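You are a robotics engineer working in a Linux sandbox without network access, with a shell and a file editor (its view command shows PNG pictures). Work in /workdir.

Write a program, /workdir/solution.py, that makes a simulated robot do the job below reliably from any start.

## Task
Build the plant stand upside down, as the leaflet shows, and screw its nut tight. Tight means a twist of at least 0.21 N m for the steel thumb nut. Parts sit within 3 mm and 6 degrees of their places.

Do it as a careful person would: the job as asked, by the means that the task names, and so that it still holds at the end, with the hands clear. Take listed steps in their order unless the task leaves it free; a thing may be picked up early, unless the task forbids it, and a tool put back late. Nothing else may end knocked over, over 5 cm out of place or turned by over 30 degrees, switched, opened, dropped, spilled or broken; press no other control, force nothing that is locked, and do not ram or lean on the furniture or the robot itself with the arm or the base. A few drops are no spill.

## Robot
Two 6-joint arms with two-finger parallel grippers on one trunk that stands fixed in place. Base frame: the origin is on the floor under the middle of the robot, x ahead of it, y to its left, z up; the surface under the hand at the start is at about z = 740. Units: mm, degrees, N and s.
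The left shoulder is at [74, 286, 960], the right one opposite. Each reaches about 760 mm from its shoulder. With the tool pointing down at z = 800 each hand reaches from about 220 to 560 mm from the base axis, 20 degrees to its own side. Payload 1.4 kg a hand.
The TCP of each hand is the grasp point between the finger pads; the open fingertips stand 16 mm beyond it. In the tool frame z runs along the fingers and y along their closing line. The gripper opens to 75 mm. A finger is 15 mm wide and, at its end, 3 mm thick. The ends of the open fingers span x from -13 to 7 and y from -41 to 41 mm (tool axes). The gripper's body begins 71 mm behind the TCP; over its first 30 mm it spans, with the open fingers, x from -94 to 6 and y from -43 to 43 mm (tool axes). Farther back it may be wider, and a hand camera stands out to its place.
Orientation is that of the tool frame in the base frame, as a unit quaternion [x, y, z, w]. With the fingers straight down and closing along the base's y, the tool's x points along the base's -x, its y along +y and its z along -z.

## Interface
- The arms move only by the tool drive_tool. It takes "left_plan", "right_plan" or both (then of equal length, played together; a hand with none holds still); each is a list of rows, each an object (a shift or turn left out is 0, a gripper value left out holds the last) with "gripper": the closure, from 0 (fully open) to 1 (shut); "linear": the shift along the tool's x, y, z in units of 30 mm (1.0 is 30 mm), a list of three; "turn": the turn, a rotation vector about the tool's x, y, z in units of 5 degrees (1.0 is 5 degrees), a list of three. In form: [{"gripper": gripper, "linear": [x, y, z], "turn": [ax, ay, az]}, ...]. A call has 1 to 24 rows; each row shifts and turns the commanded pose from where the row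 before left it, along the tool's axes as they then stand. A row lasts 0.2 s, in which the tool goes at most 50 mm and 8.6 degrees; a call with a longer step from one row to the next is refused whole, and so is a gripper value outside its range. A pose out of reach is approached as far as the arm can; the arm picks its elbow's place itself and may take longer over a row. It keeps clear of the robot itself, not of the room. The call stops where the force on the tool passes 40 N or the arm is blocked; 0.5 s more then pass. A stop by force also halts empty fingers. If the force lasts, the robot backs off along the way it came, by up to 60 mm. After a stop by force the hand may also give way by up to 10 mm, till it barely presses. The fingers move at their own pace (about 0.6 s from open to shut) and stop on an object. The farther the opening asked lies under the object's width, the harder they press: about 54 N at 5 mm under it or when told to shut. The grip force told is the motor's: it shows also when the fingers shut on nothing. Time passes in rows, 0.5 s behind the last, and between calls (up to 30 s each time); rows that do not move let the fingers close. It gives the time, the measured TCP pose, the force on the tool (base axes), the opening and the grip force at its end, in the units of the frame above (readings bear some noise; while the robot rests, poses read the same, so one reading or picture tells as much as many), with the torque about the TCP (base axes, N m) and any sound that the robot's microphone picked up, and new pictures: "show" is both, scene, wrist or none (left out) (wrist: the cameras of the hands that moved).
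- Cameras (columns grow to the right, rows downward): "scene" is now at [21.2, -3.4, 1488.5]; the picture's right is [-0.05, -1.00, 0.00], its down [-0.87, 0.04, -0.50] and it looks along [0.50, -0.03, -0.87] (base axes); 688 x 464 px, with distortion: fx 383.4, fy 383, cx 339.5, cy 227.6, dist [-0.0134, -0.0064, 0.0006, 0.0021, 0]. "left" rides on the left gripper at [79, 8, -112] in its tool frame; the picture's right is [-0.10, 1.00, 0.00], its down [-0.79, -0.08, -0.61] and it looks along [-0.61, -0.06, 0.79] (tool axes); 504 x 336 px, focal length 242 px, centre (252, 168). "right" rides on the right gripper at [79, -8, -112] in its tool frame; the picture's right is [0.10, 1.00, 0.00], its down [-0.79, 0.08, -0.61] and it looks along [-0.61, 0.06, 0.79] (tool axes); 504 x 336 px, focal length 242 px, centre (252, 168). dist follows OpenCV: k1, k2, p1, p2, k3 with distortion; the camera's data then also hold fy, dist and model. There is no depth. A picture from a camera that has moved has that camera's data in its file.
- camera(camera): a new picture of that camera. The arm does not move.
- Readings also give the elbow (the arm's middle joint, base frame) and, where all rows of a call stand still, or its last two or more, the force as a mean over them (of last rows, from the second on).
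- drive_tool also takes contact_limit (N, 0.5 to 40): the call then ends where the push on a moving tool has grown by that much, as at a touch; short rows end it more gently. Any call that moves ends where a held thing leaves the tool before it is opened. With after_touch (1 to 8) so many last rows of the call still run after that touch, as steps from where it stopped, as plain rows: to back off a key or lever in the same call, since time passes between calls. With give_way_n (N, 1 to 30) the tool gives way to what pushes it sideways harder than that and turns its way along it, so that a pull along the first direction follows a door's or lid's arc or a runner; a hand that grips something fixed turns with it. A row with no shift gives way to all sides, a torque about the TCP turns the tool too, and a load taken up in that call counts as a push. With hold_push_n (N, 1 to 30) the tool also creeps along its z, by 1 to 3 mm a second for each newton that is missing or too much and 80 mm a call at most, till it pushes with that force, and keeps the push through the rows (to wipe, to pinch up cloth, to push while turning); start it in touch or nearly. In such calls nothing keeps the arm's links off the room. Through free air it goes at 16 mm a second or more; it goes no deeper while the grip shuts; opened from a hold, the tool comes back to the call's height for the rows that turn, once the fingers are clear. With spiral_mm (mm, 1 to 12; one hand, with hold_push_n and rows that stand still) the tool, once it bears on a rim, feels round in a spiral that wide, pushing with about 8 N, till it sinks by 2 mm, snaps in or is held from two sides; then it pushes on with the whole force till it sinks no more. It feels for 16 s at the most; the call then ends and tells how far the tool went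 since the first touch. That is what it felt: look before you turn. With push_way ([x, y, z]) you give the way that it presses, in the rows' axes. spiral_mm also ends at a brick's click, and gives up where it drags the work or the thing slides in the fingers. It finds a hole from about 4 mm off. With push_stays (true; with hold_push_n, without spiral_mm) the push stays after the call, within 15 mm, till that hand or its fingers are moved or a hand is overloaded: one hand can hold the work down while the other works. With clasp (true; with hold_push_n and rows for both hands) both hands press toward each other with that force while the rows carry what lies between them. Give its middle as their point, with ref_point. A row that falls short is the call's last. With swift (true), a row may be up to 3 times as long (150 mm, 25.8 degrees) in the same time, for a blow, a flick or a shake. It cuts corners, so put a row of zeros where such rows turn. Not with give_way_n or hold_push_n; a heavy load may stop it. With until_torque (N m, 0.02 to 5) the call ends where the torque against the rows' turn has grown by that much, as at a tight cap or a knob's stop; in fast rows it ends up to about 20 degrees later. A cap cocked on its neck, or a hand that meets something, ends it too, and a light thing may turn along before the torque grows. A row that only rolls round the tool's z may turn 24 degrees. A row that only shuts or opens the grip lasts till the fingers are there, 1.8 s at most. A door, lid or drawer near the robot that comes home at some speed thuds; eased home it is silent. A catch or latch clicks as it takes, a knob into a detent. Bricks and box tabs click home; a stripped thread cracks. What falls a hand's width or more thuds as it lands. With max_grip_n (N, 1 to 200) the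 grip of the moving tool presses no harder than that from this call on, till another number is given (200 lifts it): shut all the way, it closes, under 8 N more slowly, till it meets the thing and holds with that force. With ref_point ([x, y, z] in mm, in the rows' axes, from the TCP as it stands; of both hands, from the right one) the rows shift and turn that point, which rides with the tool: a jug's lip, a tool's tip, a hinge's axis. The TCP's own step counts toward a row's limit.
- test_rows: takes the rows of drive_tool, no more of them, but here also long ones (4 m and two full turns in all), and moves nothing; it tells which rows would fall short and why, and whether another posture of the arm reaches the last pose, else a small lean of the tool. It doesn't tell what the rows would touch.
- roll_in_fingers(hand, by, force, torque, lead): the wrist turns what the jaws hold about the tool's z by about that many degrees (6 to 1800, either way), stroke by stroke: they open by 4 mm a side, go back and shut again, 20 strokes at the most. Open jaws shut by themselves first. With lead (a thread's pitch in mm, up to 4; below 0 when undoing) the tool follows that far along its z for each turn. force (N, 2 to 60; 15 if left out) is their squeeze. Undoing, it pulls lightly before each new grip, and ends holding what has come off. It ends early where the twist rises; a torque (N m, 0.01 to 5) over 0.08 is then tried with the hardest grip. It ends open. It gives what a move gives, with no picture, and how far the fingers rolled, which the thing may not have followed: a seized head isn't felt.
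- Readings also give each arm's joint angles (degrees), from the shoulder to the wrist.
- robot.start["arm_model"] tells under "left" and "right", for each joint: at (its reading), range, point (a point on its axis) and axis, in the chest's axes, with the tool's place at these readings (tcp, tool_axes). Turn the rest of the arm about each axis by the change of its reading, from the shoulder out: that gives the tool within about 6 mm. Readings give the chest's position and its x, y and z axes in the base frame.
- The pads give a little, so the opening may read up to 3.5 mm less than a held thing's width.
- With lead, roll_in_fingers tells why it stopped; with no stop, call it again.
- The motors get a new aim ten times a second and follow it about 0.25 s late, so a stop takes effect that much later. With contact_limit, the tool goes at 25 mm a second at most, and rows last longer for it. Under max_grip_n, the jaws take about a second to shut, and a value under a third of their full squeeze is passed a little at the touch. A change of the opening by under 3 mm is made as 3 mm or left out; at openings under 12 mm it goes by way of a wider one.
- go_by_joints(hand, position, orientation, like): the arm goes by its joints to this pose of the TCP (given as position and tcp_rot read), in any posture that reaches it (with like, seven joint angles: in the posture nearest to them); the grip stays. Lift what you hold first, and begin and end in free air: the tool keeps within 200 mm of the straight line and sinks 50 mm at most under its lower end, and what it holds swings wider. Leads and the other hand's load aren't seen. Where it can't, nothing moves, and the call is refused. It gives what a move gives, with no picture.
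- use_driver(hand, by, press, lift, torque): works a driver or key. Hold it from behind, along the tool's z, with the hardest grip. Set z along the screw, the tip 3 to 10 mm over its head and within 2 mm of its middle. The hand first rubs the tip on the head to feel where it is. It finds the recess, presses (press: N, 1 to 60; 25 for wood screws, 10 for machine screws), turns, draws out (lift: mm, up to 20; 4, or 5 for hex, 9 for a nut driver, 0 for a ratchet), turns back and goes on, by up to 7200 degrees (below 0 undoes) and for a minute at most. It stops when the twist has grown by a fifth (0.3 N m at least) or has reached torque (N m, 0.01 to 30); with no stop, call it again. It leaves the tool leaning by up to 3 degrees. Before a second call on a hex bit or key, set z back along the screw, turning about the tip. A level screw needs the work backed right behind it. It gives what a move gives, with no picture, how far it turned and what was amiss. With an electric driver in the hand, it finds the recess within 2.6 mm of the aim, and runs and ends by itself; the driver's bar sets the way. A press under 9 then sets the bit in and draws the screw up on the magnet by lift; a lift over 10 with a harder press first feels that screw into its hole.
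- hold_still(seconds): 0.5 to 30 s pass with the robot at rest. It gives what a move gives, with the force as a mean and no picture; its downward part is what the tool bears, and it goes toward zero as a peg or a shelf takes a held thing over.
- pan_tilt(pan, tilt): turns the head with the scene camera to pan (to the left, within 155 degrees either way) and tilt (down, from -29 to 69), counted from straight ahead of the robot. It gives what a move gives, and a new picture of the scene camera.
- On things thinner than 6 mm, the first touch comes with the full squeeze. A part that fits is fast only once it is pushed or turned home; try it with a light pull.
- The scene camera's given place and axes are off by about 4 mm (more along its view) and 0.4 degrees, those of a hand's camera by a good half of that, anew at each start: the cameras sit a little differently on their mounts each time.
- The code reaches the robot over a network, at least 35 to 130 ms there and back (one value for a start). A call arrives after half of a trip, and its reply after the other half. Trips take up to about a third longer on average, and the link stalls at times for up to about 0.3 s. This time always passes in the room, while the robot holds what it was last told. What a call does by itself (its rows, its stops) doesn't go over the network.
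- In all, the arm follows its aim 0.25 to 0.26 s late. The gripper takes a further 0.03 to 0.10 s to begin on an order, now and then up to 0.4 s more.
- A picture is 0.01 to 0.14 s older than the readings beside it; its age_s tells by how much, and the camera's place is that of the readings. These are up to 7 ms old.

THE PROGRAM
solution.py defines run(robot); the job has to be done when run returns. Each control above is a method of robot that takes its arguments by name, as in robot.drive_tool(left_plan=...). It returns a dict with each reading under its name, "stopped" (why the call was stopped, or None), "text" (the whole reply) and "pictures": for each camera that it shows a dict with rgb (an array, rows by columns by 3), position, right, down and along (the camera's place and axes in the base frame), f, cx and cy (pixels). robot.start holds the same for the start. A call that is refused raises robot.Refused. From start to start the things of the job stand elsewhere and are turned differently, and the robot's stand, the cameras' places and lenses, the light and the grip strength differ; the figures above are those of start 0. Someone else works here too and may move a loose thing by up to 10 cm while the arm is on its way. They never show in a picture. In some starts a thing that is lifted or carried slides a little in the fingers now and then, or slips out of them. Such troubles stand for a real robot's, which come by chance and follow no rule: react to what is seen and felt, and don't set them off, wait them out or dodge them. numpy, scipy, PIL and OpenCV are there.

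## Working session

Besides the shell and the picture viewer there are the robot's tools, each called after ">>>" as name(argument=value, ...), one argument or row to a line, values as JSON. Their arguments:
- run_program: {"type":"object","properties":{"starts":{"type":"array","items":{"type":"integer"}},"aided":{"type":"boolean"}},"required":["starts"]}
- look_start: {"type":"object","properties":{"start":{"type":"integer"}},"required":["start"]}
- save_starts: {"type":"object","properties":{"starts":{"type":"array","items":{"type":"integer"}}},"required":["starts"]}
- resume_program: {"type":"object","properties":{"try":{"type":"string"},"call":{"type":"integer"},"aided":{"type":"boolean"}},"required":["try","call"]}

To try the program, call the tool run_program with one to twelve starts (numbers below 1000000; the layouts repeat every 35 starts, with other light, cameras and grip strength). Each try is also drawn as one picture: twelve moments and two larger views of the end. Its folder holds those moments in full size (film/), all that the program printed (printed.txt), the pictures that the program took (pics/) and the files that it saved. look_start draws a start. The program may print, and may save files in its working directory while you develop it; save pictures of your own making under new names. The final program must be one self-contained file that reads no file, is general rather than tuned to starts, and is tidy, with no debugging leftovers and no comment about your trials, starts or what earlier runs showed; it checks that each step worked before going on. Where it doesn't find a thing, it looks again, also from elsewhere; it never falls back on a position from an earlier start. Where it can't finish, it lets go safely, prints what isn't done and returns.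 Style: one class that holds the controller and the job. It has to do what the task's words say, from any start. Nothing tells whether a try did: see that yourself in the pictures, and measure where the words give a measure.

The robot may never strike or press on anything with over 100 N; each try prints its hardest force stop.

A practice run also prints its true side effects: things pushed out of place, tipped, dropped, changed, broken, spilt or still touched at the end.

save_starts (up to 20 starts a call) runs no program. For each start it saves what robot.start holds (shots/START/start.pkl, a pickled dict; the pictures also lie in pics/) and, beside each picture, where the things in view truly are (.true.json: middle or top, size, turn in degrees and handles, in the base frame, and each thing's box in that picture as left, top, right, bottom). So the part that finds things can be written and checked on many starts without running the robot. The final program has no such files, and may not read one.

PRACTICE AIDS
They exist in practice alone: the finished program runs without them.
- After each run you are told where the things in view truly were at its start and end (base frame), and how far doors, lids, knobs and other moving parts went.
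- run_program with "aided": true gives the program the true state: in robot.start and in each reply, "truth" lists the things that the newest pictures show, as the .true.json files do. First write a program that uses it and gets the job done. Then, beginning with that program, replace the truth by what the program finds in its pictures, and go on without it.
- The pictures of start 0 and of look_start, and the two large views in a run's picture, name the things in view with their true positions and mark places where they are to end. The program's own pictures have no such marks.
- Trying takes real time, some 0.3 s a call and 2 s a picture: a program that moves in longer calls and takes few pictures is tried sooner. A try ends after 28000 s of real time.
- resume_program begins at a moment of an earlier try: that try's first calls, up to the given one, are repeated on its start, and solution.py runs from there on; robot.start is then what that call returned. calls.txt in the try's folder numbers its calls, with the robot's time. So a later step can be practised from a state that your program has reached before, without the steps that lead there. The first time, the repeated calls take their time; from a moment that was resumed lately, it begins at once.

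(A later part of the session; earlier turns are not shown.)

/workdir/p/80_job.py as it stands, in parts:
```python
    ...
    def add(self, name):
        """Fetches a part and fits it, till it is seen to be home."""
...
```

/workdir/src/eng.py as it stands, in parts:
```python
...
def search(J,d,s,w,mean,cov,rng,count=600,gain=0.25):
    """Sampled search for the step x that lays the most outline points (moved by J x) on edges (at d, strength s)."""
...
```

>>> run_program(
  starts=[317,318,319,320],
)

```text
start 317: the program ran to its end; ended at 875 s after 614 calls; force stops 0; side effects: none; picture: runs/044_start317/film.png
truly, at the start (base frame, mm): round stand top middle [408.0, 170.0, 839.0], turned 179.0 degrees; maple cleat middle [322.0, 342.0, 761.0], turned 107.0 degrees; turned pillar middle [523.0, 404.0, 815.0], turned -71.0 degrees; curved walnut leg middle [502.0, -141.0, 810.0], turned 0.0 degrees; curved walnut leg middle [502.0, -197.0, 810.0], turned 0.0 degrees; curved walnut leg middle [502.0, -253.0, 810.0], turned 0.0 degrees; curved walnut leg middle [502.0, -309.0, 810.0], turned 0.0 degrees; brass leg plate middle [549.0, 199.0, 758.0], turned -90.0 degrees; steel thumb nut middle [423.0, 411.0, 760.0], turned -17.0 degrees; pillar holder middle [559.0, 319.0, 763.0], turned -90.0 degrees; leg holder middle [477.0, -225.0, 768.0], turned -90.0 degrees; plant stand board middle [478.0, 29.0, 746.0], turned -90.0 degrees
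truly, at the end (base frame, mm): round stand top middle [383.0, 110.0, 839.0], turned -25.0 degrees; maple cleat middle [383.0, 110.0, 777.0], turned 155.0 degrees; turned pillar middle [383.0, 110.0, 833.0], turned -23.0 degrees; curved walnut leg middle [324.0, 135.0, 904.0], turned 157.0 degrees; curved walnut leg middle [358.0, 50.0, 904.0], turned -113.0 degrees; curved walnut leg middle [409.0, 169.0, 904.0], turned 67.0 degrees; curved walnut leg middle [443.0, 84.0, 904.0], turned -23.0 degrees; brass leg plate middle [383.0, 110.0, 903.0], turned -113.0 degrees; steel thumb nut middle [383.0, 110.0, 925.0], turned -176.0 degrees; leg holder middle [477.0, -224.0, 768.0], turned -90.0 degrees
Stopped: the nut does not come tight. Not fitted: nothing. The nut is not tight.
fitted ['cleat', 'pillar', 'leg1', 'leg2', 'leg3', 'leg4', 'plate', 'nut'] real 1073s cpu 164s

start 318: the program ran to its end; ended at 997 s after 682 calls; force stops 0; side effects: none; picture: runs/044_start318/film.png
truly, at the start (base frame, mm): round stand top middle [309.0, -13.0, 839.0], turned 109.0 degrees; maple cleat middle [234.0, 193.0, 761.0], turned 6.0 degrees; turned pillar middle [424.0, 371.0, 815.0], turned 72.0 degrees; curved walnut leg middle [417.0, -175.0, 810.0], turned 3.0 degrees; curved walnut leg middle [421.0, -231.0, 810.0], turned 3.0 degrees; curved walnut leg middle [424.0, -287.0, 810.0], turned 3.0 degrees; curved walnut leg middle [427.0, -343.0, 810.0], turned 3.0 degrees; brass leg plate middle [521.0, 17.0, 758.0], turned 66.0 degrees; steel thumb nut middle [269.0, 338.0, 760.0], turned -119.0 degrees; plant stand board middle [383.0, -7.0, 746.0], turned -87.0 degrees; leg holder middle [397.0, -260.0, 768.0], turned -87.0 degrees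; pillar holder middle [446.0, 287.0, 763.0], turned -87.0 degrees; plant stand leaflet middle [695.0, -27.0, 873.0], turned -89.0 degrees
truly, at the end (base frame, mm): round stand top middle [316.0, -11.0, 839.0], turned -82.0 degrees; maple cleat middle [316.0, -11.0, 777.0], turned -83.0 degrees; turned pillar middle [316.0, -11.0, 833.0], turned -84.0 degrees; curved walnut leg middle [252.0, -17.0, 904.0], turned -174.0 degrees; curved walnut leg middle [322.0, -75.0, 904.0], turned -85.0 degrees; curved walnut leg middle [381.0, -5.0, 904.0], turned 6.0 degrees; curved walnut leg middle [310.0, 53.0, 904.0], turned 96.0 degrees; brass leg plate middle [316.0, -11.0, 903.0], turned -22.0 degrees; steel thumb nut middle [316.0, -11.0, 917.0], turned -17.0 degrees; leg holder middle [397.0, -260.0, 768.0], turned -87.0 degrees; pillar holder middle [446.0, 288.0, 763.0], turned -87.0 degrees
The stand is built, and its nut took a twist of 0.34 N m.
fitted ['cleat', 'pillar', 'leg1', 'leg2', 'leg3', 'leg4', 'plate', 'nut'] real 1197s cpu 126s

start 319: the program ran to its end; ended at 1002 s after 637 calls; force stops 0; side effects: none; picture: runs/044_start319/film.png
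truly, at the start (base frame, mm): round stand top middle [425.0, 80.0, 839.0], turned -90.0 degrees; maple cleat middle [264.0, 267.0, 761.0], turned -180.0 degrees; turned pillar middle [347.0, 347.0, 775.0], turned 10.0 degrees; curved walnut leg middle [409.0, -90.0, 810.0], turned 0.0 degrees; curved walnut leg middle [409.0, -146.0, 810.0], turned 0.0 degrees; curved walnut leg middle [409.0, -202.0, 810.0], turned 0.0 degrees; curved walnut leg middle [409.0, -258.0, 810.0], turned 0.0 degrees; brass leg plate middle [533.0, 266.0, 758.0], turned -85.0 degrees; steel thumb nut middle [396.0, 496.0, 748.0], turned -96.0 degrees; pillar holder middle [465.0, 370.0, 763.0], turned -90.0 degrees; plant stand board middle [385.0, 80.0, 746.0], turned -90.0 degrees; leg holder middle [384.0, -174.0, 768.0], turned -90.0 degrees; plant stand leaflet middle [685.0, 55.0, 873.0], turned -89.0 degrees
truly, at the end (base frame, mm): round stand top middle [283.0, 45.0, 839.0], turned 94.0 degrees; maple cleat middle [283.0, 45.0, 777.0], turned 94.0 degrees; turned pillar middle [284.0, 45.0, 833.0], turned -89.0 degrees; curved walnut leg middle [285.0, -19.0, 904.0], turned -89.0 degrees; curved walnut leg middle [219.0, 44.0, 904.0], turned -179.0 degrees; curved walnut leg middle [348.0, 47.0, 904.0], turned 1.0 degrees; curved walnut leg middle [282.0, 110.0, 904.0], turned 91.0 degrees; brass leg plate middle [284.0, 45.0, 903.0], turned -172.0 degrees; steel thumb nut middle [283.0, 45.0, 917.0], turned 137.0 degrees; pillar holder middle [465.0, 370.0, 763.0], turned -90.0 degrees; leg holder middle [384.0, -174.0, 768.0], turned -90.0 degrees
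The stand is built, and its nut took a twist of 0.39 N m.
fitted ['cleat', 'pillar', 'leg1', 'leg2', 'leg3', 'leg4', 'plate', 'nut'] real 1257s cpu 124s

start 320: the program ran to its end; ended at 913 s after 789 calls; force stops 0; side effects: none; picture: runs/044_start320/film.png
truly, at the start (base frame, mm): round stand top middle [525.0, 80.0, 839.0], turned -90.0 degrees; maple cleat middle [399.0, 293.0, 761.0], turned 29.0 degrees; turned pillar middle [598.0, 449.0, 815.0], turned 134.0 degrees; curved walnut leg middle [509.0, -90.0, 810.0], turned 0.0 degrees; curved walnut leg middle [509.0, -146.0, 810.0], turned 0.0 degrees; curved walnut leg middle [509.0, -202.0, 810.0], turned 0.0 degrees; curved walnut leg middle [509.0, -258.0, 810.0], turned 0.0 degrees; brass leg plate middle [605.0, 246.0, 758.0], turned -56.0 degrees; steel thumb nut middle [510.0, 496.0, 748.0], turned -80.0 degrees; plant stand board middle [485.0, 80.0, 746.0], turned -90.0 degrees; pillar holder middle [565.0, 370.0, 763.0], turned -90.0 degrees; leg holder middle [484.0, -174.0, 768.0], turned -90.0 degrees
truly, at the end (base frame, mm): round stand top middle [375.0, 32.0, 839.0], turned 87.0 degrees; maple cleat middle [376.0, 32.0, 777.0], turned 87.0 degrees; turned pillar middle [376.0, 32.0, 833.0], turned -94.0 degrees; curved walnut leg middle [371.0, -33.0, 904.0], turned -94.0 degrees; curved walnut leg middle [311.0, 37.0, 904.0], turned 176.0 degrees; curved walnut leg middle [440.0, 27.0, 904.0], turned -4.0 degrees; curved walnut leg middle [381.0, 96.0, 904.0], turned 86.0 degrees; brass leg plate middle [375.0, 32.0, 903.0], turned -158.0 degrees; steel thumb nut middle [375.0, 32.0, 917.0], turned 115.0 degrees; pillar holder middle [565.0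, 370.0, 763.0], turned -90.0 degrees; leg holder middle [484.0, -174.0, 768.0], turned -90.0 degrees
The stand is built, and its nut took a twist of 0.39 N m.
fitted ['cleat', 'pillar', 'leg1', 'leg2', 'leg3', 'leg4', 'plate', 'nut'] real 1161s cpu 105s
```

```bash
cd /workdir; sed -n '/BELIEF/,$p' runs/044_start317/log.txt | cut -c1-250 | head -40; for s in 318 319 320; do echo == $s; sed -n '/BELIEF/,$p' runs/044_start$s/log.txt | grep -v "nut at" | cut -c1-200 | head -6; done
```

```text
[458 636s] BELIEF SHIFTED 4.304100443511159
[464 651s] look left doubt 0.6 board:0.74/40/0 rack:0.70/223/1 top:0.12/80/1 WIDE-top:0.12/81/0 cleat:0.32/25/7 pillar:0.16/85/1 WIDE-pillar:0.22/197/5 leg1:0.27/37/1 leg2:0.12/183/0 WIDE-leg2:0.18/176/5 leg3:0.22/187/2 WIDE-leg3:0.24/184/2 leg4:0.12
[465 651s] look right doubt 0.7 board:0.71/24/1 socket:0.30/20/0 pillar:0.22/52/1 WIDE-pillar:0.28/72/5 leg1:0.51/53/9 WIDE-leg1:0.69/66/34 leg2:0.27/102/2 WIDE-leg2:0.29/85/7 leg3:0.49/51/2 WIDE-leg3:0.57/56/8 leg4:0.10/114/2 WIDE-leg4:0.27/139/21 p
[468 656s] look left doubt 0.6 board:0.74/58/4 rack:0.84/358/10 socket:0.75/102/8 top:0.17/55/5 WIDE-top:0.23/25/8 cleat:0.26/45/2 WIDE-cleat:0.40/36/2 pillar:0.18/88/2 WIDE-pillar:0.19/76/1 leg1:0.22/195/3 WIDE-leg1:0.27/162/5 leg2:0.27/108/3 WIDE-l
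[469 656s] look right doubt 0.7 board:0.59/34/1 socket:0.09/23/0 pillar:0.25/49/2 WIDE-pillar:0.21/58/1 leg1:0.73/77/14 leg2:0.26/83/16 WIDE-leg2:0.38/82/4 leg3:0.39/35/0 leg4:0.24/111/6 WIDE-leg4:0.27/115/11 plate:0.25/49/4 WIDE-plate:0.28/48/1 nut:
[476 665s] nut at [-0.4  0.  11.7] top [359.1 -41.3 751.9] 149.36492205337223
[478 666s] look left doubt 0.6 board:0.76/46/8 rack:0.72/150/13 socket:0.84/94/0 top:0.16/33/2 cleat:0.12/78/1 WIDE-cleat:0.14/54/0 pillar:0.13/125/2 WIDE-pillar:0.17/162/4 leg1:0.22/204/6 WIDE-leg1:0.25/197/4 leg2:0.18/249/3 WIDE-leg2:0.19/243/3 leg
[479 666s] look right doubt 0.7 board:0.64/31/0 socket:0.21/13/1 top:0.47/12/2 pillar:0.23/60/2 WIDE-pillar:0.26/67/6 leg1:0.28/102/12 WIDE-leg1:0.57/103/12 leg2:0.27/83/2 WIDE-leg2:0.42/88/11 leg4:0.09/108/0 WIDE-leg4:0.80/95/25 plate:0.30/35/2 MISS
   [486] drive_tool: left hand out of reach, approached as far as the arm can: row 1 (row 1: the arm can't take that pose from this posture; short by 0.0 mm and 4.0 degrees)
[486 674s] nut at [-0.4  0.1 11.4] top [355.8 -22.9 751.9] 146.42909134919992
[488 675s] look left doubt 0.6 board:0.80/60/4 rack:0.65/282/0 socket:0.66/95/1 top:0.17/43/2 WIDE-top:0.30/49/2 cleat:0.20/46/2 WIDE-cleat:0.20/46/2 pillar:0.19/94/1 WIDE-pillar:0.20/99/1 leg1:0.27/217/4 WIDE-leg1:0.28/219/2 leg2:0.16/131/1 WIDE-leg
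[489 675s] look right doubt 0.7 board:0.71/31/0 top:0.21/15/2 cleat:0.31/18/3 pillar:0.19/55/4 WIDE-pillar:0.27/71/5 leg1:0.40/73/28 WIDE-leg1:0.62/76/17 leg2:0.34/76/6 WIDE-leg2:0.45/84/5 leg3:0.48/14/0 leg4:0.19/105/2 WIDE-leg4:0.20/96/2 plate:0.16
[496 684s] nut at [-0.4  0.1 11.4] top [359.8 -18.6 751.9] 155.06240786133472
[498 684s] look left doubt 0.6 board:0.72/58/0 rack:0.73/115/1 socket:0.57/77/1 top:0.14/19/1 cleat:0.20/63/8 WIDE-cleat:0.34/46/10 pillar:0.06/118/1 WIDE-pillar:0.10/108/3 leg1:0.22/228/7 WIDE-leg1:0.23/227/8 leg2:0.17/189/2 WIDE-leg2:0.18/193/4 leg
[499 684s] look right doubt 0.7 board:0.67/29/0 cleat:0.44/26/4 pillar:0.17/78/0 WIDE-pillar:0.18/83/1 leg1:0.41/116/44 WIDE-leg1:0.44/106/5 leg2:0.28/85/2 WIDE-leg2:0.40/86/6 leg4:0.27/101/6 WIDE-leg4:0.30/119/6 plate:0.26/39/2 nut:0.20/19/1 MISSED 
   [506] drive_tool: left hand out of reach, approached as far as the arm can: row 1 (row 1: the arm can't take that pose from this posture; short by 0.0 mm and 4.0 degrees)
[506 693s] nut at [-0.4  0.1 11.4] top [357.5 -14.2 751.9] 163.67346083318475
[508 694s] look left doubt 0.6 board:0.59/69/2 rack:0.75/134/1 socket:0.62/72/0 top:0.15/56/1 WIDE-top:0.15/55/0 cleat:0.03/40/0 pillar:0.04/106/0 WIDE-pillar:0.09/112/4 leg1:0.23/210/7 WIDE-leg1:0.26/214/3 leg2:0.16/194/1 WIDE-leg2:0.19/193/1 leg3:0
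[509 694s] look right doubt 0.7 board:0.72/29/0 socket:0.63/21/1 top:0.35/15/1 cleat:0.22/28/5 pillar:0.15/70/1 WIDE-pillar:0.14/75/1 leg1:0.28/110/6 WIDE-leg1:0.48/109/14 leg2:0.37/84/12 WIDE-leg2:0.41/83/11 leg4:0.32/91/2 WIDE-leg4:0.36/87/3 plate:
[516 702s] nut at [-0.6  0.1  8.7] top [359.1 -14.7 751.9] 171.22733067203757
[518 703s] look left doubt 0.6 board:0.58/82/1 rack:0.73/153/5 socket:0.74/43/2 top:0.16/72/1 WIDE-top:0.15/71/1 cleat:0.05/42/0 WIDE-cleat:0.05/43/0 pillar:0.07/93/2 WIDE-pillar:0.07/86/1 leg1:0.20/167/8 WIDE-leg1:0.24/170/4 leg2:0.15/180/3 WIDE-leg
[519 703s] look right doubt 0.7 board:0.75/29/0 socket:0.63/25/1 top:0.43/16/5 cleat:0.17/29/0 pillar:0.24/63/6 WIDE-pillar:0.25/61/5 leg1:0.32/107/3 WIDE-leg1:0.43/117/6 leg2:0.25/90/3 WIDE-leg2:0.24/90/1 leg3:0.60/13/0 leg4:0.40/78/3 WIDE-leg4:0.40
[526 711s] nut at [-0.3  0.1  8.4] top [362.2 -11.7 751.9] 177.81188288108706
[528 712s] look left doubt 0.5 board:0.54/83/1 rack:0.74/172/2 socket:0.81/28/0 top:0.15/78/1 WIDE-top:0.16/81/0 cleat:0.02/30/0 pillar:0.07/99/1 WIDE-pillar:0.08/78/1 leg1:0.21/175/3 WIDE-leg1:0.22/177/2 leg2:0.12/189/0 WIDE-leg2:0.14/197/4 leg3:0.3
[529 712s] look right doubt 0.7 board:0.70/30/0 socket:0.65/27/0 top:0.46/14/1 cleat:0.24/30/7 pillar:0.21/70/6 WIDE-pillar:0.21/77/9 leg1:0.32/106/2 WIDE-leg1:0.46/118/7 leg2:0.25/93/1 WIDE-leg2:0.26/95/2 leg4:0.36/66/1 WIDE-leg4:0.38/65/1 plate:0.2
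[536 720s] nut at [-0.3  0.1  8.3] top [362.3  -9.7 751.9] -177.63020781400178
[538 721s] look left doubt 0.5 board:0.57/76/1 rack:0.75/178/9 socket:0.73/43/2 top:0.11/74/4 WIDE-top:0.13/76/1 cleat:0.06/45/0 WIDE-cleat:0.07/45/0 pillar:0.10/96/4 WIDE-pillar:0.09/80/2 leg1:0.22/178/1 WIDE-leg1:0.23/177/1 leg2:0.14/184/2 WIDE-leg
[539 721s] look right doubt 0.7 board:0.71/30/0 socket:0.66/29/0 top:0.45/15/0 cleat:0.13/28/2 pillar:0.25/76/7 WIDE-pillar:0.26/73/5 leg1:0.36/113/6 WIDE-leg1:0.44/118/9 leg2:0.23/89/1 WIDE-leg2:0.23/89/0 leg4:0.39/69/3 WIDE-leg4:0.45/60/5 plate:0.3
[546 730s] nut at [-0.3  0.1  8.3] top [361.9  -9.2 751.9] -179.12174471195488
[548 730s] look left doubt 0.5 board:0.47/95/6 rack:0.74/113/1 socket:0.07/17/0 top:0.06/131/1 WIDE-top:0.06/131/1 cleat:0.02/25/0 pillar:0.07/87/1 WIDE-pillar:0.09/91/4 leg1:0.12/177/1 WIDE-leg1:0.11/178/0 leg2:0.12/117/1 WIDE-leg2:0.12/119/1 leg3:0
[549 730s] look right doubt 0.7 board:0.67/31/0 socket:0.65/33/0 top:0.30/16/1 cleat:0.17/31/2 pillar:0.17/79/3 WIDE-pillar:0.26/92/9 leg1:0.23/106/6 WIDE-leg1:0.25/114/4 leg2:0.27/92/1 WIDE-leg2:0.32/87/1 leg4:0.36/60/3 WIDE-leg4:0.43/63/6 plate:0.1
[553 744s] look scene  board:0.72/137/0 rack:0.85/277/0 socket:0.86/113/0 top:0.20/132/5 WIDE-top:0.20/133/1 cleat:0.26/49/5 WIDE-cleat:0.26/49/1 pillar:0.26/37/5 leg1:0.28/48/4 WIDE-leg1:0.29/48/3 leg2:0.30/56/2 WIDE-leg2:0.32/56/2 leg3:0.29/49/6 WI
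[553 744s] find top True [328.1  74.  755. ] yaw 148 tilt 0 top:0.60/132/1 cleat:0.66/56/1 pillar:0.59/34/3 leg1:0.73/55/12 leg2:0.65/46/9 leg3:0.76/56/2 leg4:0.79/60/1 plate:0.79/46/2 nut:0.77/30/3
[556 754s] look left doubt 0.5 board:0.83/92/1 rack:0.91/19/0 socket:0.88/154/0 
[556 754s] find top True [329.5  73.9 752.6] yaw 148 tilt 0 top:0.60/277/0 cleat:0.92/93/3 pillar:0.86/107/3 leg1:0.61/106/8 leg2:0.87/16/0 leg3:0.82/59/4 plate:0.79/93/1 nut:0.75/21/0
[558 764s] look left doubt 0.7 board:0.83/38/1 rack:0.76/143/3 
[558 764s] find top True [328.6  76.7 751.9] yaw 142 tilt 0 top:0.59/225/1 cleat:0.79/137/1 pillar:0.81/130/4 leg1:0.70/92/27 WIDE-leg1:0.78/98/5 leg3:0.69/78/5 plate:0.92/33/2 nut:0.83/25/0
[558 764s] locate top True
[563 780s] look left doubt 0.5 board:0.92/62/0 rack:0.83/100/0 socket:0.89/14/0 top:0.56/137/1 cleat:0.98/34/2 pillar:0.83/87/1 leg1:0.77/118/9 leg2:0.76/156/7 leg3:0.77/176/3 leg4:0.95/59/1 plate:0.81/121/6 nut:0.85/75/1 
[564 780s] look right doubt 0.6 board:0.89/23/0 socket:0.72/102/0 top:0.62/34/4 cleat:0.85/28/1 pillar:0.69/65/1 leg1:0.77/55/3 leg2:0.72/121/5 leg3:0.62/62/1 leg4:0.65/104/18 plate:0.63/71/1 nut:0.74/45/1 
== 318
[445 608s] BELIEF SHIFTED 0.03981594221474123
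[454 617s] look left doubt 0.6 board:0.80/57/0 rack:0.57/210/2 top:0.02/38/1 cleat:0.29/36/0 pillar:0.13/102/8 WIDE-pillar:0.22/95/7 leg1:0.18/199/6 WIDE-leg1:0.22/203/10 leg2:0.37/31/0 leg3:0.18/73/4
[455 617s] look right doubt 0.4 board:0.90/31/0 rack:0.88/195/1 top:0.17/99/1 WIDE-top:0.19/96/2 cleat:0.28/107/1 WIDE-cleat:0.29/107/1 pillar:0.39/103/5 WIDE-pillar:0.40/97/5 leg1:0.52/99/10 WIDE-leg
[458 623s] look left doubt 0.6 board:0.74/45/0 rack:0.82/38/1 socket:0.78/152/0 top:0.21/23/4 cleat:0.17/68/3 WIDE-cleat:0.16/66/3 pillar:0.13/121/1 WIDE-pillar:0.16/109/2 leg1:0.12/207/2 WIDE-leg1:0.
[459 623s] look right doubt 0.4 board:0.88/32/0 rack:0.87/194/1 top:0.15/104/3 WIDE-top:0.16/103/2 cleat:0.37/92/8 WIDE-cleat:0.40/62/2 pillar:0.32/107/5 WIDE-pillar:0.33/99/5 leg1:0.38/110/1 WIDE-leg
[463 634s] look scene  board:0.79/173/1 rack:0.86/313/0 socket:0.80/132/1 top:0.19/134/0 WIDE-top:0.20/135/0 cleat:0.33/74/6 WIDE-cleat:0.31/74/2 pillar:0.33/37/2 leg1:0.46/40/3 leg2:0.32/59/1 WIDE-le
== 319
[417 624s] BELIEF SHIFTED 2.8001579700880628
[424 642s] look left doubt 0.8 board:0.52/60/0 rack:0.37/183/0 WIDE-rack:0.39/178/2 top:0.08/72/1 WIDE-top:0.14/75/5 cleat:0.17/17/2 pillar:0.19/82/1 WIDE-pillar:0.18/175/2 leg1:0.32/110/4 WIDE-leg1:0
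[425 642s] look right doubt 0.6 board:0.71/30/0 rack:0.87/199/1 socket:0.12/24/0 top:0.21/113/1 WIDE-top:0.31/108/6 cleat:0.25/112/9 WIDE-cleat:0.24/112/2 pillar:0.21/99/1 WIDE-pillar:0.30/124/2 leg1:
[428 648s] look left doubt 0.6 board:0.74/65/1 rack:0.80/99/3 socket:0.77/60/0 top:0.12/27/3 cleat:0.15/79/2 WIDE-cleat:0.16/57/1 pillar:0.26/114/1 WIDE-pillar:0.32/126/2 leg1:0.21/205/4 WIDE-leg1:0.2
[429 648s] look right doubt 0.5 board:0.68/31/0 rack:0.87/199/0 socket:0.13/16/0 top:0.20/115/1 WIDE-top:0.26/107/3 cleat:0.21/66/3 WIDE-cleat:0.28/83/4 pillar:0.35/102/5 WIDE-pillar:0.36/103/3 leg1:0
[434 659s] look scene  board:0.80/157/1 rack:0.81/367/0 socket:0.80/132/0 top:0.25/89/0 WIDE-top:0.30/98/3 cleat:0.27/70/1 WIDE-cleat:0.26/70/0 pillar:0.28/37/2 leg1:0.26/61/6 WIDE-leg1:0.30/62/9 leg2
== 320
[420 576s] BELIEF SHIFTED 0.9304751603787663
[426 591s] look left doubt 0.7 board:0.80/73/0 rack:0.36/124/0 WIDE-rack:0.37/141/1 top:0.23/45/0 WIDE-top:0.28/34/1 cleat:0.26/64/1 WIDE-cleat:0.25/51/2 pillar:0.19/97/2 WIDE-pillar:0.20/85/1 leg1:0.
[427 591s] look right doubt 0.7 board:0.76/29/1 rack:0.98/30/2 top:0.10/31/0 cleat:0.28/15/1 pillar:0.36/72/1 WIDE-pillar:0.38/71/3 leg1:0.37/94/3 WIDE-leg1:0.43/87/2 leg2:0.30/116/7 WIDE-leg2:0.31/11
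[430 596s] look left doubt 0.6 board:0.91/63/1 rack:0.55/58/7 WIDE-rack:0.57/59/1 top:0.28/49/2 WIDE-top:0.30/43/3 cleat:0.26/58/2 WIDE-cleat:0.35/58/2 pillar:0.32/99/1 WIDE-pillar:0.36/107/1 leg1:0.2
[431 596s] look right doubt 0.6 board:0.73/30/0 rack:0.99/30/0 socket:0.65/13/1 top:0.13/27/0 cleat:0.13/18/0 pillar:0.33/67/4 WIDE-pillar:0.34/80/5 leg1:0.51/93/5 WIDE-leg1:0.51/93/5 leg2:0.25/110/1 
[448 606s] look left doubt 0.7 board:0.83/54/0 top:0.27/52/4 WIDE-top:0.27/54/1 cleat:0.31/59/1 WIDE-cleat:0.36/36/0 pillar:0.31/228/4 WIDE-pillar:0.35/224/6 leg1:0.26/237/1 WIDE-leg1:0.25/194/3 leg2:
```

```bash
cd /workdir; sed -n '/BELIEF/,$p' runs/044_start317/log.txt | tail -n +39 | sed -E 's/(board|rack|socket|WIDE-[a-z0-9]+):[^ ]+ //g' | cut -c1-220 | head -40; cat > y14.py <<'E'
import glob,re,numpy as np
rows=[]
for f in sorted(glob.glob('/workdir/runs/04[0-4]*/log.txt')+glob.glob('/workdir/runs/039*/log.txt')):
    fitted=set(); shifted=False
    for l in open(f):
        m=re.search(r'MARK (\w+)_done',l)
        if m: fitted.add(m[1])
        if 'BELIEF' in l: shifted=True
        if 'locate top True' in l: shifted=False
        if ' look ' in l and fitted:
            a,_,miss=l.partition('MISSED'); d={}
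            for n,s,ln,su in re.findall(r'(?:WIDE-)?(top|cleat|pillar|leg\d|plate|nut):([\d.]+)/(\d+)/(\d+)',a):
                if (n=='top' or n in fitted) and int(ln)>=12: d[n]=max(d.get(n,(0,0)),(float(s),int(ln)))
            L=sum(v[1] for v in d.values())
            if L: rows.append((shifted,sum(v[0]*v[1] for v in d.values())/L,sum(v[1] for v in d.values() if v[0]>.42)/L,L,f[14:27],l[:22],len(fitted),'top' in miss))
for sh in (False,True):
    r=[x for x in rows if x[0]==sh and x[3]>60]
    print(sh,len(r),np.percentile([x[1] for x in r],[0,.1,1,5,50,95,100]).round(2),np.percentile([x[2] for x in r],[0,.1,1,5,50,95,100]).round(2))
for x in sorted([x for x in rows if not x[0] and x[3]>60],key=lambda x:x[1])[:24]: print(f'{x[1]:.2f} {x[2]:.2f}',*x[3:])
E
python y14.py
```

```text
[563 780s] look left doubt 0.5 top:0.56/137/1 cleat:0.98/34/2 pillar:0.83/87/1 leg1:0.77/118/9 leg2:0.76/156/7 leg3:0.77/176/3 leg4:0.95/59/1 plate:0.81/121/6 nut:0.85/75/1 
[564 780s] look right doubt 0.6 top:0.62/34/4 cleat:0.85/28/1 pillar:0.69/65/1 leg1:0.77/55/3 leg2:0.72/121/5 leg3:0.62/62/1 leg4:0.65/104/18 plate:0.63/71/1 nut:0.74/45/1 
[568 786s] look left doubt 0.5 top:0.28/101/2 cleat:0.37/115/10 pillar:0.83/98/7 leg1:0.76/203/2 leg2:0.56/208/8 leg3:0.82/59/1 leg4:0.85/114/7 plate:0.75/127/2 nut:0.87/56/1 MISSED top
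[569 786s] look right doubt 0.5 top:0.60/39/1 cleat:0.86/38/12 pillar:0.65/73/1 leg1:0.73/29/0 leg2:0.68/117/5 leg3:0.67/62/1 leg4:0.71/93/8 plate:0.62/70/0 nut:0.61/32/0 
[576 794s] nut at [-0.1 -0.   7.8] top [337.1  80.6 751.8] 146.2459158189724
[578 795s] look left doubt 0.6 top:0.20/90/2 cleat:0.23/103/5 pillar:0.28/96/1 leg1:0.14/132/7 leg2:0.29/83/1 leg4:0.15/107/4 plate:0.11/161/1 nut:0.28/70/3 MISSED leg2,leg4,nut,top,cleat,pillar,leg1,plate
[579 795s] look right doubt 0.5 top:0.20/36/1 cleat:0.32/13/1 pillar:0.18/66/1 leg1:0.19/16/1 leg2:0.19/112/1 leg3:0.41/77/4 leg4:0.23/102/1 plate:0.28/57/3 nut:0.38/43/3 MISSED leg2,leg3,leg4,nut,top,cleat,pillar,leg1,p
[583 807s] look scene  top:0.48/129/6 cleat:0.21/67/1 pillar:0.40/39/2 leg1:0.15/59/1 leg2:0.27/35/1 leg3:0.11/52/0 leg4:0.15/57/2 plate:0.27/52/1 nut:0.30/30/3 MISSED leg2,leg3,leg4,nut,cleat,pillar,leg1,plate
[586 815s] look left doubt 1.0 MISSED leg2,leg3,leg4,nut,cleat,pillar,leg1,plate
[586 815s] find top False 
[589 826s] look scene  top:0.45/131/1 cleat:0.21/67/1 pillar:0.44/39/5 leg1:0.14/58/0 leg2:0.28/35/1 leg3:0.11/52/0 leg4:0.14/57/0 plate:0.26/51/0 nut:0.30/30/0 MISSED leg2,leg3,leg4,nut,cleat,leg1,plate
[591 830s] look left doubt 0.5 MISSED leg2,leg3,leg4,nut,cleat,leg1,plate
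[591 830s] find top True [356.8  91.3 752.6] yaw -121 tilt 0 top:0.60/253/3 cleat:0.18/140/13 pillar:0.81/108/2 leg1:0.70/86/2 leg2:0.72/101/3 leg3:0.68/124/8 leg4:0.59/26/7 plate:0.78/118/10 nut:0.82/68/6
[591 830s] locate top True
[596 847s] look left doubt 0.5 top:0.60/130/0 cleat:0.12/106/1 pillar:0.84/89/5 leg1:0.72/142/10 leg2:0.89/53/1 leg3:0.75/131/11 leg4:0.74/182/22 plate:0.75/118/0 nut:0.88/75/1 MISSED cleat
[597 847s] look right doubt 0.5 top:0.59/29/3 cleat:0.14/32/1 pillar:0.71/65/1 leg1:0.69/119/7 leg2:0.70/103/4 leg3:0.78/44/2 leg4:0.60/62/2 plate:0.59/71/1 nut:0.68/45/2 MISSED cleat
[600 852s] look left doubt 0.5 top:0.34/143/6 cleat:0.28/35/1 pillar:0.31/85/5 leg1:0.23/125/3 leg2:0.19/181/2 leg3:0.21/98/1 leg4:0.18/14/0 plate:0.19/133/3 nut:0.83/53/1 MISSED leg2,leg3,top,cleat,pillar,leg1
[601 852s] look right doubt 0.5 top:0.60/34/4 cleat:0.22/45/2 pillar:0.46/74/2 leg1:0.22/120/0 leg2:0.22/117/0 leg3:0.25/23/0 leg4:0.38/39/0 plate:0.56/69/3 nut:0.66/33/0 MISSED leg2,leg3,leg4,cleat,leg1
[608 861s] nut at [-0.2 -0.3  7.6] top [365.9  98.2 752.3] -149.71211027747108
[610 862s] look left doubt 0.5 top:0.23/83/3 cleat:0.17/19/1 pillar:0.33/105/4 leg1:0.29/69/2 leg2:0.15/99/5 leg3:0.11/99/0 plate:0.11/161/1 nut:0.37/76/5 MISSED leg2,leg3,leg4,nut,top,cleat,pillar,leg1,plate
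[611 862s] look right doubt 0.5 top:0.23/31/5 cleat:0.30/44/6 pillar:0.16/68/0 leg1:0.22/111/0 leg2:0.26/103/2 leg3:0.28/21/0 leg4:0.37/57/0 plate:0.19/59/0 nut:0.34/42/0 MISSED leg2,leg3,leg4,nut,top,cleat,pillar,leg1,p
[612 865s] STOPPED the nut does not come tight
Traceback (most recent call last):
  File "solution.py", line 2464, in build
    self.tighten()
    ~~~~~~~~~~~~^^
  File "solution.py", line 2681, in tighten
    a=s.rng.uniform(0,6.28); s.local['top']=shift(38*np.cos(a),38*np.sin(a))@s.local['top']; s.say('BELIEF SHIFTED',a); super().tighten()
                                                                                                                        ~~~~~~~~~~~~~~~^^
  File "solution.py", line 2588, in tighten
    raise RuntimeError('the nut does not come tight')
RuntimeError: the nut does not come tight
[614 875s] END ['cleat', 'pillar', 'leg1', 'leg2', 'leg3', 'leg4', 'plate', 'nut']
False 4531 [0.18 0.31 0.51 0.66 0.77 0.85 0.95] [0. 0. 1. 1. 1. 1. 1.]
True 63 [0.11 0.12 0.15 0.18 0.4  0.84 0.85] [0.   0.   0.   0.   0.43 1.   1.  ]
0.18 0.00 379 044_start317/ [317 456s] look right  5 True
0.23 0.00 892 044_start317/ [578 795s] look left d 8 True
0.23 0.00 689 044_start317/ [610 862s] look left d 8 True
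0.28 0.13 530 044_start317/ [611 862s] look right  8 True
0.30 0.14 541 044_start317/ [579 795s] look right  8 True
0.31 0.00 263 042_start297/ [175 241s] look right  2 True
0.31 0.24 533 044_start317/ [583 807s] look scene  8 False
0.31 0.00 346 042_start297/ [178 252s] look scene  2 True
0.32 0.32 533 044_start317/ [589 826s] look scene  8 False
0.33 0.00 266 042_start297/ [157 231s] look right  2 True
0.35 0.35 336 042_start297/ [160 233s] look right  2 True
0.36 0.17 775 044_start317/ [600 852s] look left d 8 True
0.38 0.00 129 039_start259/ [326 451s] look right  6 True
0.40 0.39 550 044_start317/ [601 852s] look right  8 False
0.42 0.00 89 042_start299/ [135 225s] look right  2 True
0.43 1.00 95 039_start264/ [117 184s] look right  2 False
0.43 1.00 103 040_start276/ [135 208s] look right  2 True
0.44 1.00 83 039_start261/ [131 194s] look right  2 False
0.45 1.00 78 039_start266/ [112 158s] look right  2 False
0.45 1.00 74 039_start266/ [110 157s] look right  2 False
0.46 1.00 138 039_start259/ [316 441s] look right  6 False
0.46 1.00 67 042_start301/ [112 163s] look right  2 False
0.46 1.00 98 040_start274/ [122 204s] look right  2 False
0.47 1.00 62 039_start259/ [179 261s] look right  3 False
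```

```bash
cd /workdir; cat >> y14.py <<'E'
print('normal, partly seen'); 
for x in sorted([x for x in rows if not x[0] and 0<x[2]<0.72 and '044_start317' not in x[4]],key=lambda x:x[2]): print(f'{x[1]:.2f} {x[2]:.2f}',*x[3:])
print('shifted',sorted(round(x[2],2) for x in rows if x[0] and x[3]>60))
E
python y14.py | sed -n '/normal, partly/,$p'
```

```text
normal, partly seen
0.35 0.35 336 042_start297/ [160 233s] look right  2 True
0.58 0.39 345 042_start295/ [110 164s] look left d 2 True
shifted [0.0, 0.0, 0.0, 0.0, 0.0, 0.0, 0.0, 0.0, 0.0, 0.0, 0.0, 0.0, 0.0, 0.0, 0.0, 0.0, 0.0, 0.03, 0.07, 0.13, 0.15, 0.16, 0.17, 0.17, 0.18, 0.28, 0.28, 0.28, 0.31, 0.4, 0.41, 0.43, 0.45, 0.48, 0.53, 0.58, 0.79, 0.96, 1.0, 1.0, 1.0, 1.0, 1.0, 1.0, 1.0, 1.0, 1.0, 1.0, 1.0, 1.0, 1.0, 1.0, 1.0, 1.0, 1.0, 1.0, 1.0, 1.0, 1.0, 1.0, 1.0, 1.0, 1.0]
```

```bash
cd /workdir && grep -n "def stand_lost" -A22 p/80_job.py && grep -n "def take_in" -B2 -A75 p/50_seeing.py
```

```text
277:    def stand_lost(self):
278-        """Whether the stand was not where it should show."""
279-        return 'top' not in self.local or 'top' in self.missed and not self.seen & set(self.fitted)
280-
281-    def offset(self, name, seat):
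282-        """Where a part is, seen from its seat."""
283-        return (inv(self.pose(SEATS[kind_of(name)][0]) @ seat) @ self.pose(name))[:3, 3]
284-
285-    def height(self, name, seat):
286-        return self.offset(name, seat)[2]
287-
288-    def tool_over(self, name, seat, height, aside=(0, 0)):
289-        """The tool pose at which a held part is at a height over its seat."""
290-        return self.pose(SEATS[kind_of(name)][0]) @ seat @ shift(*aside, height) @ inv(self.local[name])
291-
292-    def watch(self, name, seat, height):
293-        """Gives a second camera that sees a held part meet the stand: at best the other hand's, from the side."""
294-        hand = self.parent[name]
295-        spot = self.pose(SEATS[kind_of(name)][0]) @ seat @ shift(z=height)
296-        targets = apply(spot, WATCHED[kind_of(name)])
297-        own = unit((targets.mean(0) - self.eye(hand)[:3, 3]) * [1, 1, 0])
298-        seated = self.tool_over(name, seat, 0)
299-        needed = self.arm_room(hand, [self.tool_over(name, seat, height), seated, backed_off(seated, 45)])
139-        return True
140-
141:    def take_in(self, picture, leave_out=()):
142-        """Measures everything that a picture shows: first what is fixed, then the rest by size."""
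143-        camera = picture['camera']
144-        self.seen = set()
145-        if camera in SIDE:
146-            if self.finger_looks[camera] < 3 and self.opening(camera) > 70 and not self.held(camera):
147-                self.measure_fingers(picture)
148-            if not self.orient(picture):
149-                return picture
150-        for name in ['board', *HOLDERS, *PARTS]:
151-            if name in self.local and name not in leave_out and not self.ousted(name):
152-                self.measure(picture, name)
153-        if camera in SIDE and 'top' in self.seen and self.parent['top'] == 'board' and not self.fitted:
154-            self.check_pins(picture)
155-        return picture
156-
157-    def look(self, camera, leave_out=()):
158-        return self.take_in(self.snap(camera), leave_out)
159-
160-    def find_board(self, picture):
161-        """Finds the green board in a picture of the scene camera, by sliding its shape over a top view."""
162-        cell = 8
163-        x, y = np.meshgrid(np.arange(-500, 1100, cell), np.arange(-1100, 1100, cell), indexing='ij')
164-        points = apply(inv(self.eye('scene')), np.stack([x, y, np.full(x.shape, BOARD_HEIGHT)], -1))
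165-        pixels = project(picture, points)
166-        shown = in_picture(picture, pixels) & (points[..., 2] > 100)
167-        shown &= sample(self.free_view(picture, []), pixels * shown[..., None]) > 0
168-        red = sample(colour_features(picture['rgb'])[..., 0], pixels * shown[..., None])
169-        green = np.float32(ramp(red - np.median(red[shown]), -0.05, -0.15) - 0.3) * shown
170-        u, v = np.meshgrid(*[np.arange(-60, 61) * cell] * 2, indexing='ij')
171-        best = (0, None)
172-        for yaw in np.arange(-90, 90, 1.5):
173-            beyond = (np.abs(apply(rz(-yaw), np.stack([u, v, 0 * u], -1))[..., :2]) - [160, 400]).max(-1)
174-            score = cv2.matchTemplate(green, np.float32((beyond < 0) * 2.0 - (beyond < 35)), cv2.TM_CCORR)
175-            i, j = np.unravel_index(score.argmax(), score.shape)
176-            if score[i, j] > best[0]:
177-                best = (score[i, j], shift(x[i + 60, j + 60], y[i + 60, j + 60], BOARD_HEIGHT) @ rz(yaw))
178-        if best[0] < 500:
179-            return False
180-        self.parent, self.local, self.seen, self.missed = {}, {}, set(), set()
181-        self.put('board', None, best[1], turned(inv(best[1]), spread((8, 14, 1.5), (0.1, 0.1, 1.2))))
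182-        for name, local in HOLDERS.items():
183-            self.put(name, 'board', local, spread((2, 2, 0.2), (0.1, 0.1, 0.4)))
184-        for leg in LEGS:
185-            self.put(leg, 'rack', IN_RACK[leg], spread((0.8, 0.4, 0.5), (0.4, 0.8, 0.5)))
186-        self.orient(picture)
187-        self.take_in(picture)
188-        return 'board' in self.seen
189-
190-    def balance(self, picture):
191-        """The board's colour in a picture, against which the other colours are judged."""
192-        x, y = grid(np.arange(-150, 151, 12), np.arange(-390, 391, 12))
193-        points = apply(inv(self.eye(picture['camera'])) @ self.pose('board'), np.c_[x, y, 0 * x])
194-        points = points[(points[:, 2] > 20) & in_picture(picture, project(picture, points))]
195-        points = points[~hidden(points, self.screen(picture, []))]
196-        if len(points) > 40 or picture['camera'] not in self.board_colour:
197-            colours = sample(colour_features(picture['rgb']), project(picture, points))
198-            greenest = colours[np.argsort(colours[:, 0])[:len(colours) * 2 // 3]]
199-            self.board_colour[picture['camera']] = np.median(greenest, 0) if len(greenest) else np.zeros(3)
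200-        return self.board_colour[picture['camera']]
201-
202-    def free_slots(self, name):
203-        """The poses in the leg holder into which a leg may have dropped back."""
204-        others = np.array([self.pose(leg)[:3, 3] for leg in LEGS if leg != name and leg in self.local] + [np.zeros(3)])
205-        return [slot for slot in IN_RACK.values()
206-                if np.linalg.norm(others - (self.pose('rack') @ slot)[:3, 3], axis=1).min() > 20]
207-
208-    def see_through(self, name):
209-        """What does not count as hiding a part that is searched for. A glint on that part may pass for the nut."""
210-        return [*self.riders(name), *self.missed, 'nut']
211-
212-    def candidates(self, picture, name):
213-        """Resting poses on the board whose silhouettes cover patches of a part's colour, with how well they do."""
214-        kind, camera = kind_of(name), picture['camera']
215-        eye = inv(self.pose('board')) @ self.eye(camera)
216-        free = self.free_view(picture, set(self.local) - {*self.see_through(name), 'board', 'rack' * (kind == 'leg')})
```

```bash
cd /workdir && grep -n "def measure" -A110 p/50_seeing.py
```

```text
92:    def measure(self, picture, name):
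93-        """Takes in what a picture shows of a thing, or notes that it is not where it should show."""
94-        fit = self.fit(picture, name)
95-        if self.slid(picture, name, fit):
96-            fit = self.fit(picture, name)
97-        if fit is None or fit['length'] < 12:
98-            return
99-        if name != 'board' and fit['length'] > 40 and (fit['support'] < 0.55 or fit['surprise'] > 25):
100-            wider = self.fit(picture, name, self.mishap(name))
101-            if wider and wider['support'] > max(0.52, fit['support'] + (0.1 if fit['surprise'] < 25 else -0.02)):
102-                self.covariance += self.mishap(name)
103-                fit = wider
104-        if fit['support'] > 0.42 and fit['surprise'] < 40:
105-            self.fuse(self.relative_slopes(name, self.eye_slopes(picture['camera'])), fit['information'], fit['vector'])
106-            self.seen.add(name)
107-            self.missed.discard(name)
108-        elif fit['length'] > 30:
109-            self.missed.add(name)
110-
111:    def measure_fingers(self, picture):
112-        """The open fingers show how the hand's camera sits on its mount."""
113-        hand = picture['camera']
114-        mount = MOUNT[hand] @ motion(self.error(hand, 'mount'))
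115-        slopes = np.zeros((6, len(self.errors)))
116-        slopes[:, self.slot[hand, 'mount']] = -adjoint(mount)
117-        fit = fit_outline(picture, fingers_mesh(self.opening(hand), FINGER), inv(mount),
118-                          slopes @ self.covariance @ slopes.T, apply(inv(mount), faces_of([PALM])), self.rng)
119-        if fit and fit['support'] > 0.55:
120-            self.fuse(slopes, fit['information'] / 6, fit['vector'] / 6)
121-            self.finger_looks[hand] += 1
122-
123-    def orient(self, picture):
124-        """Finds roughly how a camera looks at the board while that is too unsure to fit things one by one."""
125-        camera = picture['camera']
126-        slopes = self.relative_slopes('board', self.eye_slopes(camera))
127-        covariance = slopes @ self.covariance @ slopes.T
128-        if np.degrees(np.sqrt(np.trace(covariance[3:, 3:]))) < 1.0:
129-            return True
130-        view = inv(self.eye(camera))
131-        mesh, expected, screen = self.whole('board'), view @ self.pose('board'), apply(view, self.robot_faces(camera))
132-        rough = [fit_outline(halved(picture), mesh, expected, scale * covariance, screen, self.rng, 3)
133-                 for scale in (1, 2, 2, 4)]
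134-        fit = max([fit_outline(picture, mesh, fit['pose'], covariance / 6, screen, self.rng) for fit in rough if fit],
135-                  key=evidence, default=None)
136-        if fit is None or fit['length'] < 150 or fit['support'] < 0.45:
137-            return False
138-        self.fuse(slopes, fit['information'] / 40, fit['information'] / 40 @ twist(inv(expected) @ fit['pose']))
139-        return True
140-
141-    def take_in(self, picture, leave_out=()):
142-        """Measures everything that a picture shows: first what is fixed, then the rest by size."""
143-        camera = picture['camera']
144-        self.seen = set()
145-        if camera in SIDE:
146-            if self.finger_looks[camera] < 3 and self.opening(camera) > 70 and not self.held(camera):
147-                self.measure_fingers(picture)
148-            if not self.orient(picture):
149-                return picture
150-        for name in ['board', *HOLDERS, *PARTS]:
151-            if name in self.local and name not in leave_out and not self.ousted(name):
152-                self.measure(picture, name)
153-        if camera in SIDE and 'top' in self.seen and self.parent['top'] == 'board' and not self.fitted:
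154-            self.check_pins(picture)
155-        return picture
156-
157-    def look(self, camera, leave_out=()):
158-        return self.take_in(self.snap(camera), leave_out)
159-
160-    def find_board(self, picture):
161-        """Finds the green board in a picture of the scene camera, by sliding its shape over a top view."""
162-        cell = 8
163-        x, y = np.meshgrid(np.arange(-500, 1100, cell), np.arange(-1100, 1100, cell), indexing='ij')
164-        points = apply(inv(self.eye('scene')), np.stack([x, y, np.full(x.shape, BOARD_HEIGHT)], -1))
165-        pixels = project(picture, points)
166-        shown = in_picture(picture, pixels) & (points[..., 2] > 100)
167-        shown &= sample(self.free_view(picture, []), pixels * shown[..., None]) > 0
168-        red = sample(colour_features(picture['rgb'])[..., 0], pixels * shown[..., None])
169-        green = np.float32(ramp(red - np.median(red[shown]), -0.05, -0.15) - 0.3) * shown
170-        u, v = np.meshgrid(*[np.arange(-60, 61) * cell] * 2, indexing='ij')
171-        best = (0, None)
172-        for yaw in np.arange(-90, 90, 1.5):
173-            beyond = (np.abs(apply(rz(-yaw), np.stack([u, v, 0 * u], -1))[..., :2]) - [160, 400]).max(-1)
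174-            score = cv2.matchTemplate(green, np.float32((beyond < 0) * 2.0 - (beyond < 35)), cv2.TM_CCORR)
175-            i, j = np.unravel_index(score.argmax(), score.shape)
176-            if score[i, j] > best[0]:
177-                best = (score[i, j], shift(x[i + 60, j + 60], y[i + 60, j + 60], BOARD_HEIGHT) @ rz(yaw))
178-        if best[0] < 500:
179-            return False
180-        self.parent, self.local, self.seen, self.missed = {}, {}, set(), set()
181-        self.put('board', None, best[1], turned(inv(best[1]), spread((8, 14, 1.5), (0.1, 0.1, 1.2))))
182-        for name, local in HOLDERS.items():
183-            self.put(name, 'board', local, spread((2, 2, 0.2), (0.1, 0.1, 0.4)))
184-        for leg in LEGS:
185-            self.put(leg, 'rack', IN_RACK[leg], spread((0.8, 0.4, 0.5), (0.4, 0.8, 0.5)))
186-        self.orient(picture)
187-        self.take_in(picture)
188-        return 'board' in self.seen
189-
190-    def balance(self, picture):
191-        """The board's colour in a picture, against which the other colours are judged."""
192-        x, y = grid(np.arange(-150, 151, 12), np.arange(-390, 391, 12))
193-        points = apply(inv(self.eye(picture['camera'])) @ self.pose('board'), np.c_[x, y, 0 * x])
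194-        points = points[(points[:, 2] > 20) & in_picture(picture, project(picture, points))]
195-        points = points[~hidden(points, self.screen(picture, []))]
196-        if len(points) > 40 or picture['camera'] not in self.board_colour:
197-            colours = sample(colour_features(picture['rgb']), project(picture, points))
198-            greenest = colours[np.argsort(colours[:, 0])[:len(colours) * 2 // 3]]
199-            self.board_colour[picture['camera']] = np.median(greenest, 0) if len(greenest) else np.zeros(3)
200-        return self.board_colour[picture['camera']]
201-
202-    def free_slots(self, name):
203-        """The poses in the leg holder into which a leg may have dropped back."""
204-        others = np.array([self.pose(leg)[:3, 3] for leg in LEGS if leg != name and leg in self.local] + [np.zeros(3)])
205-        return [slot for slot in IN_RACK.values()
206-                if np.linalg.norm(others - (self.pose('rack') @ slot)[:3, 3], axis=1).min() > 20]
207-
208-    def see_through(self, name):
209-        """What does not count as hiding a part that is searched for. A glint on that part may pass for the nut."""
210-        return [*self.riders(name), *self.missed, 'nut']
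211-
212-    def candidates(self, picture, name):
213-        """Resting poses on the board whose silhouettes cover patches of a part's colour, with how well they do."""
214-        kind, camera = kind_of(name), picture['camera']
215-        eye = inv(self.pose('board')) @ self.eye(camera)
216-        free = self.free_view(picture, set(self.local) - {*self.see_through(name), 'board', 'rack' * (kind == 'leg')})
217-        scale = picture['f'] / (1.15 * eye[2, 3])
218-        tint = np.float32(tint_map(kind, picture, self.balance(picture), scale) * free)
219-        picture, tint, free = padded(picture, 80), np.pad(tint, 80), np.pad(free, 80)
220-        size = scale * {'top': 170, 'cleat': 50, 'pillar': 45, 'leg': 30, 'plate': 55, 'nut': 26}[kind]
221-        patches = cv2.GaussianBlur(tint, (0, 0), size / 4)
```

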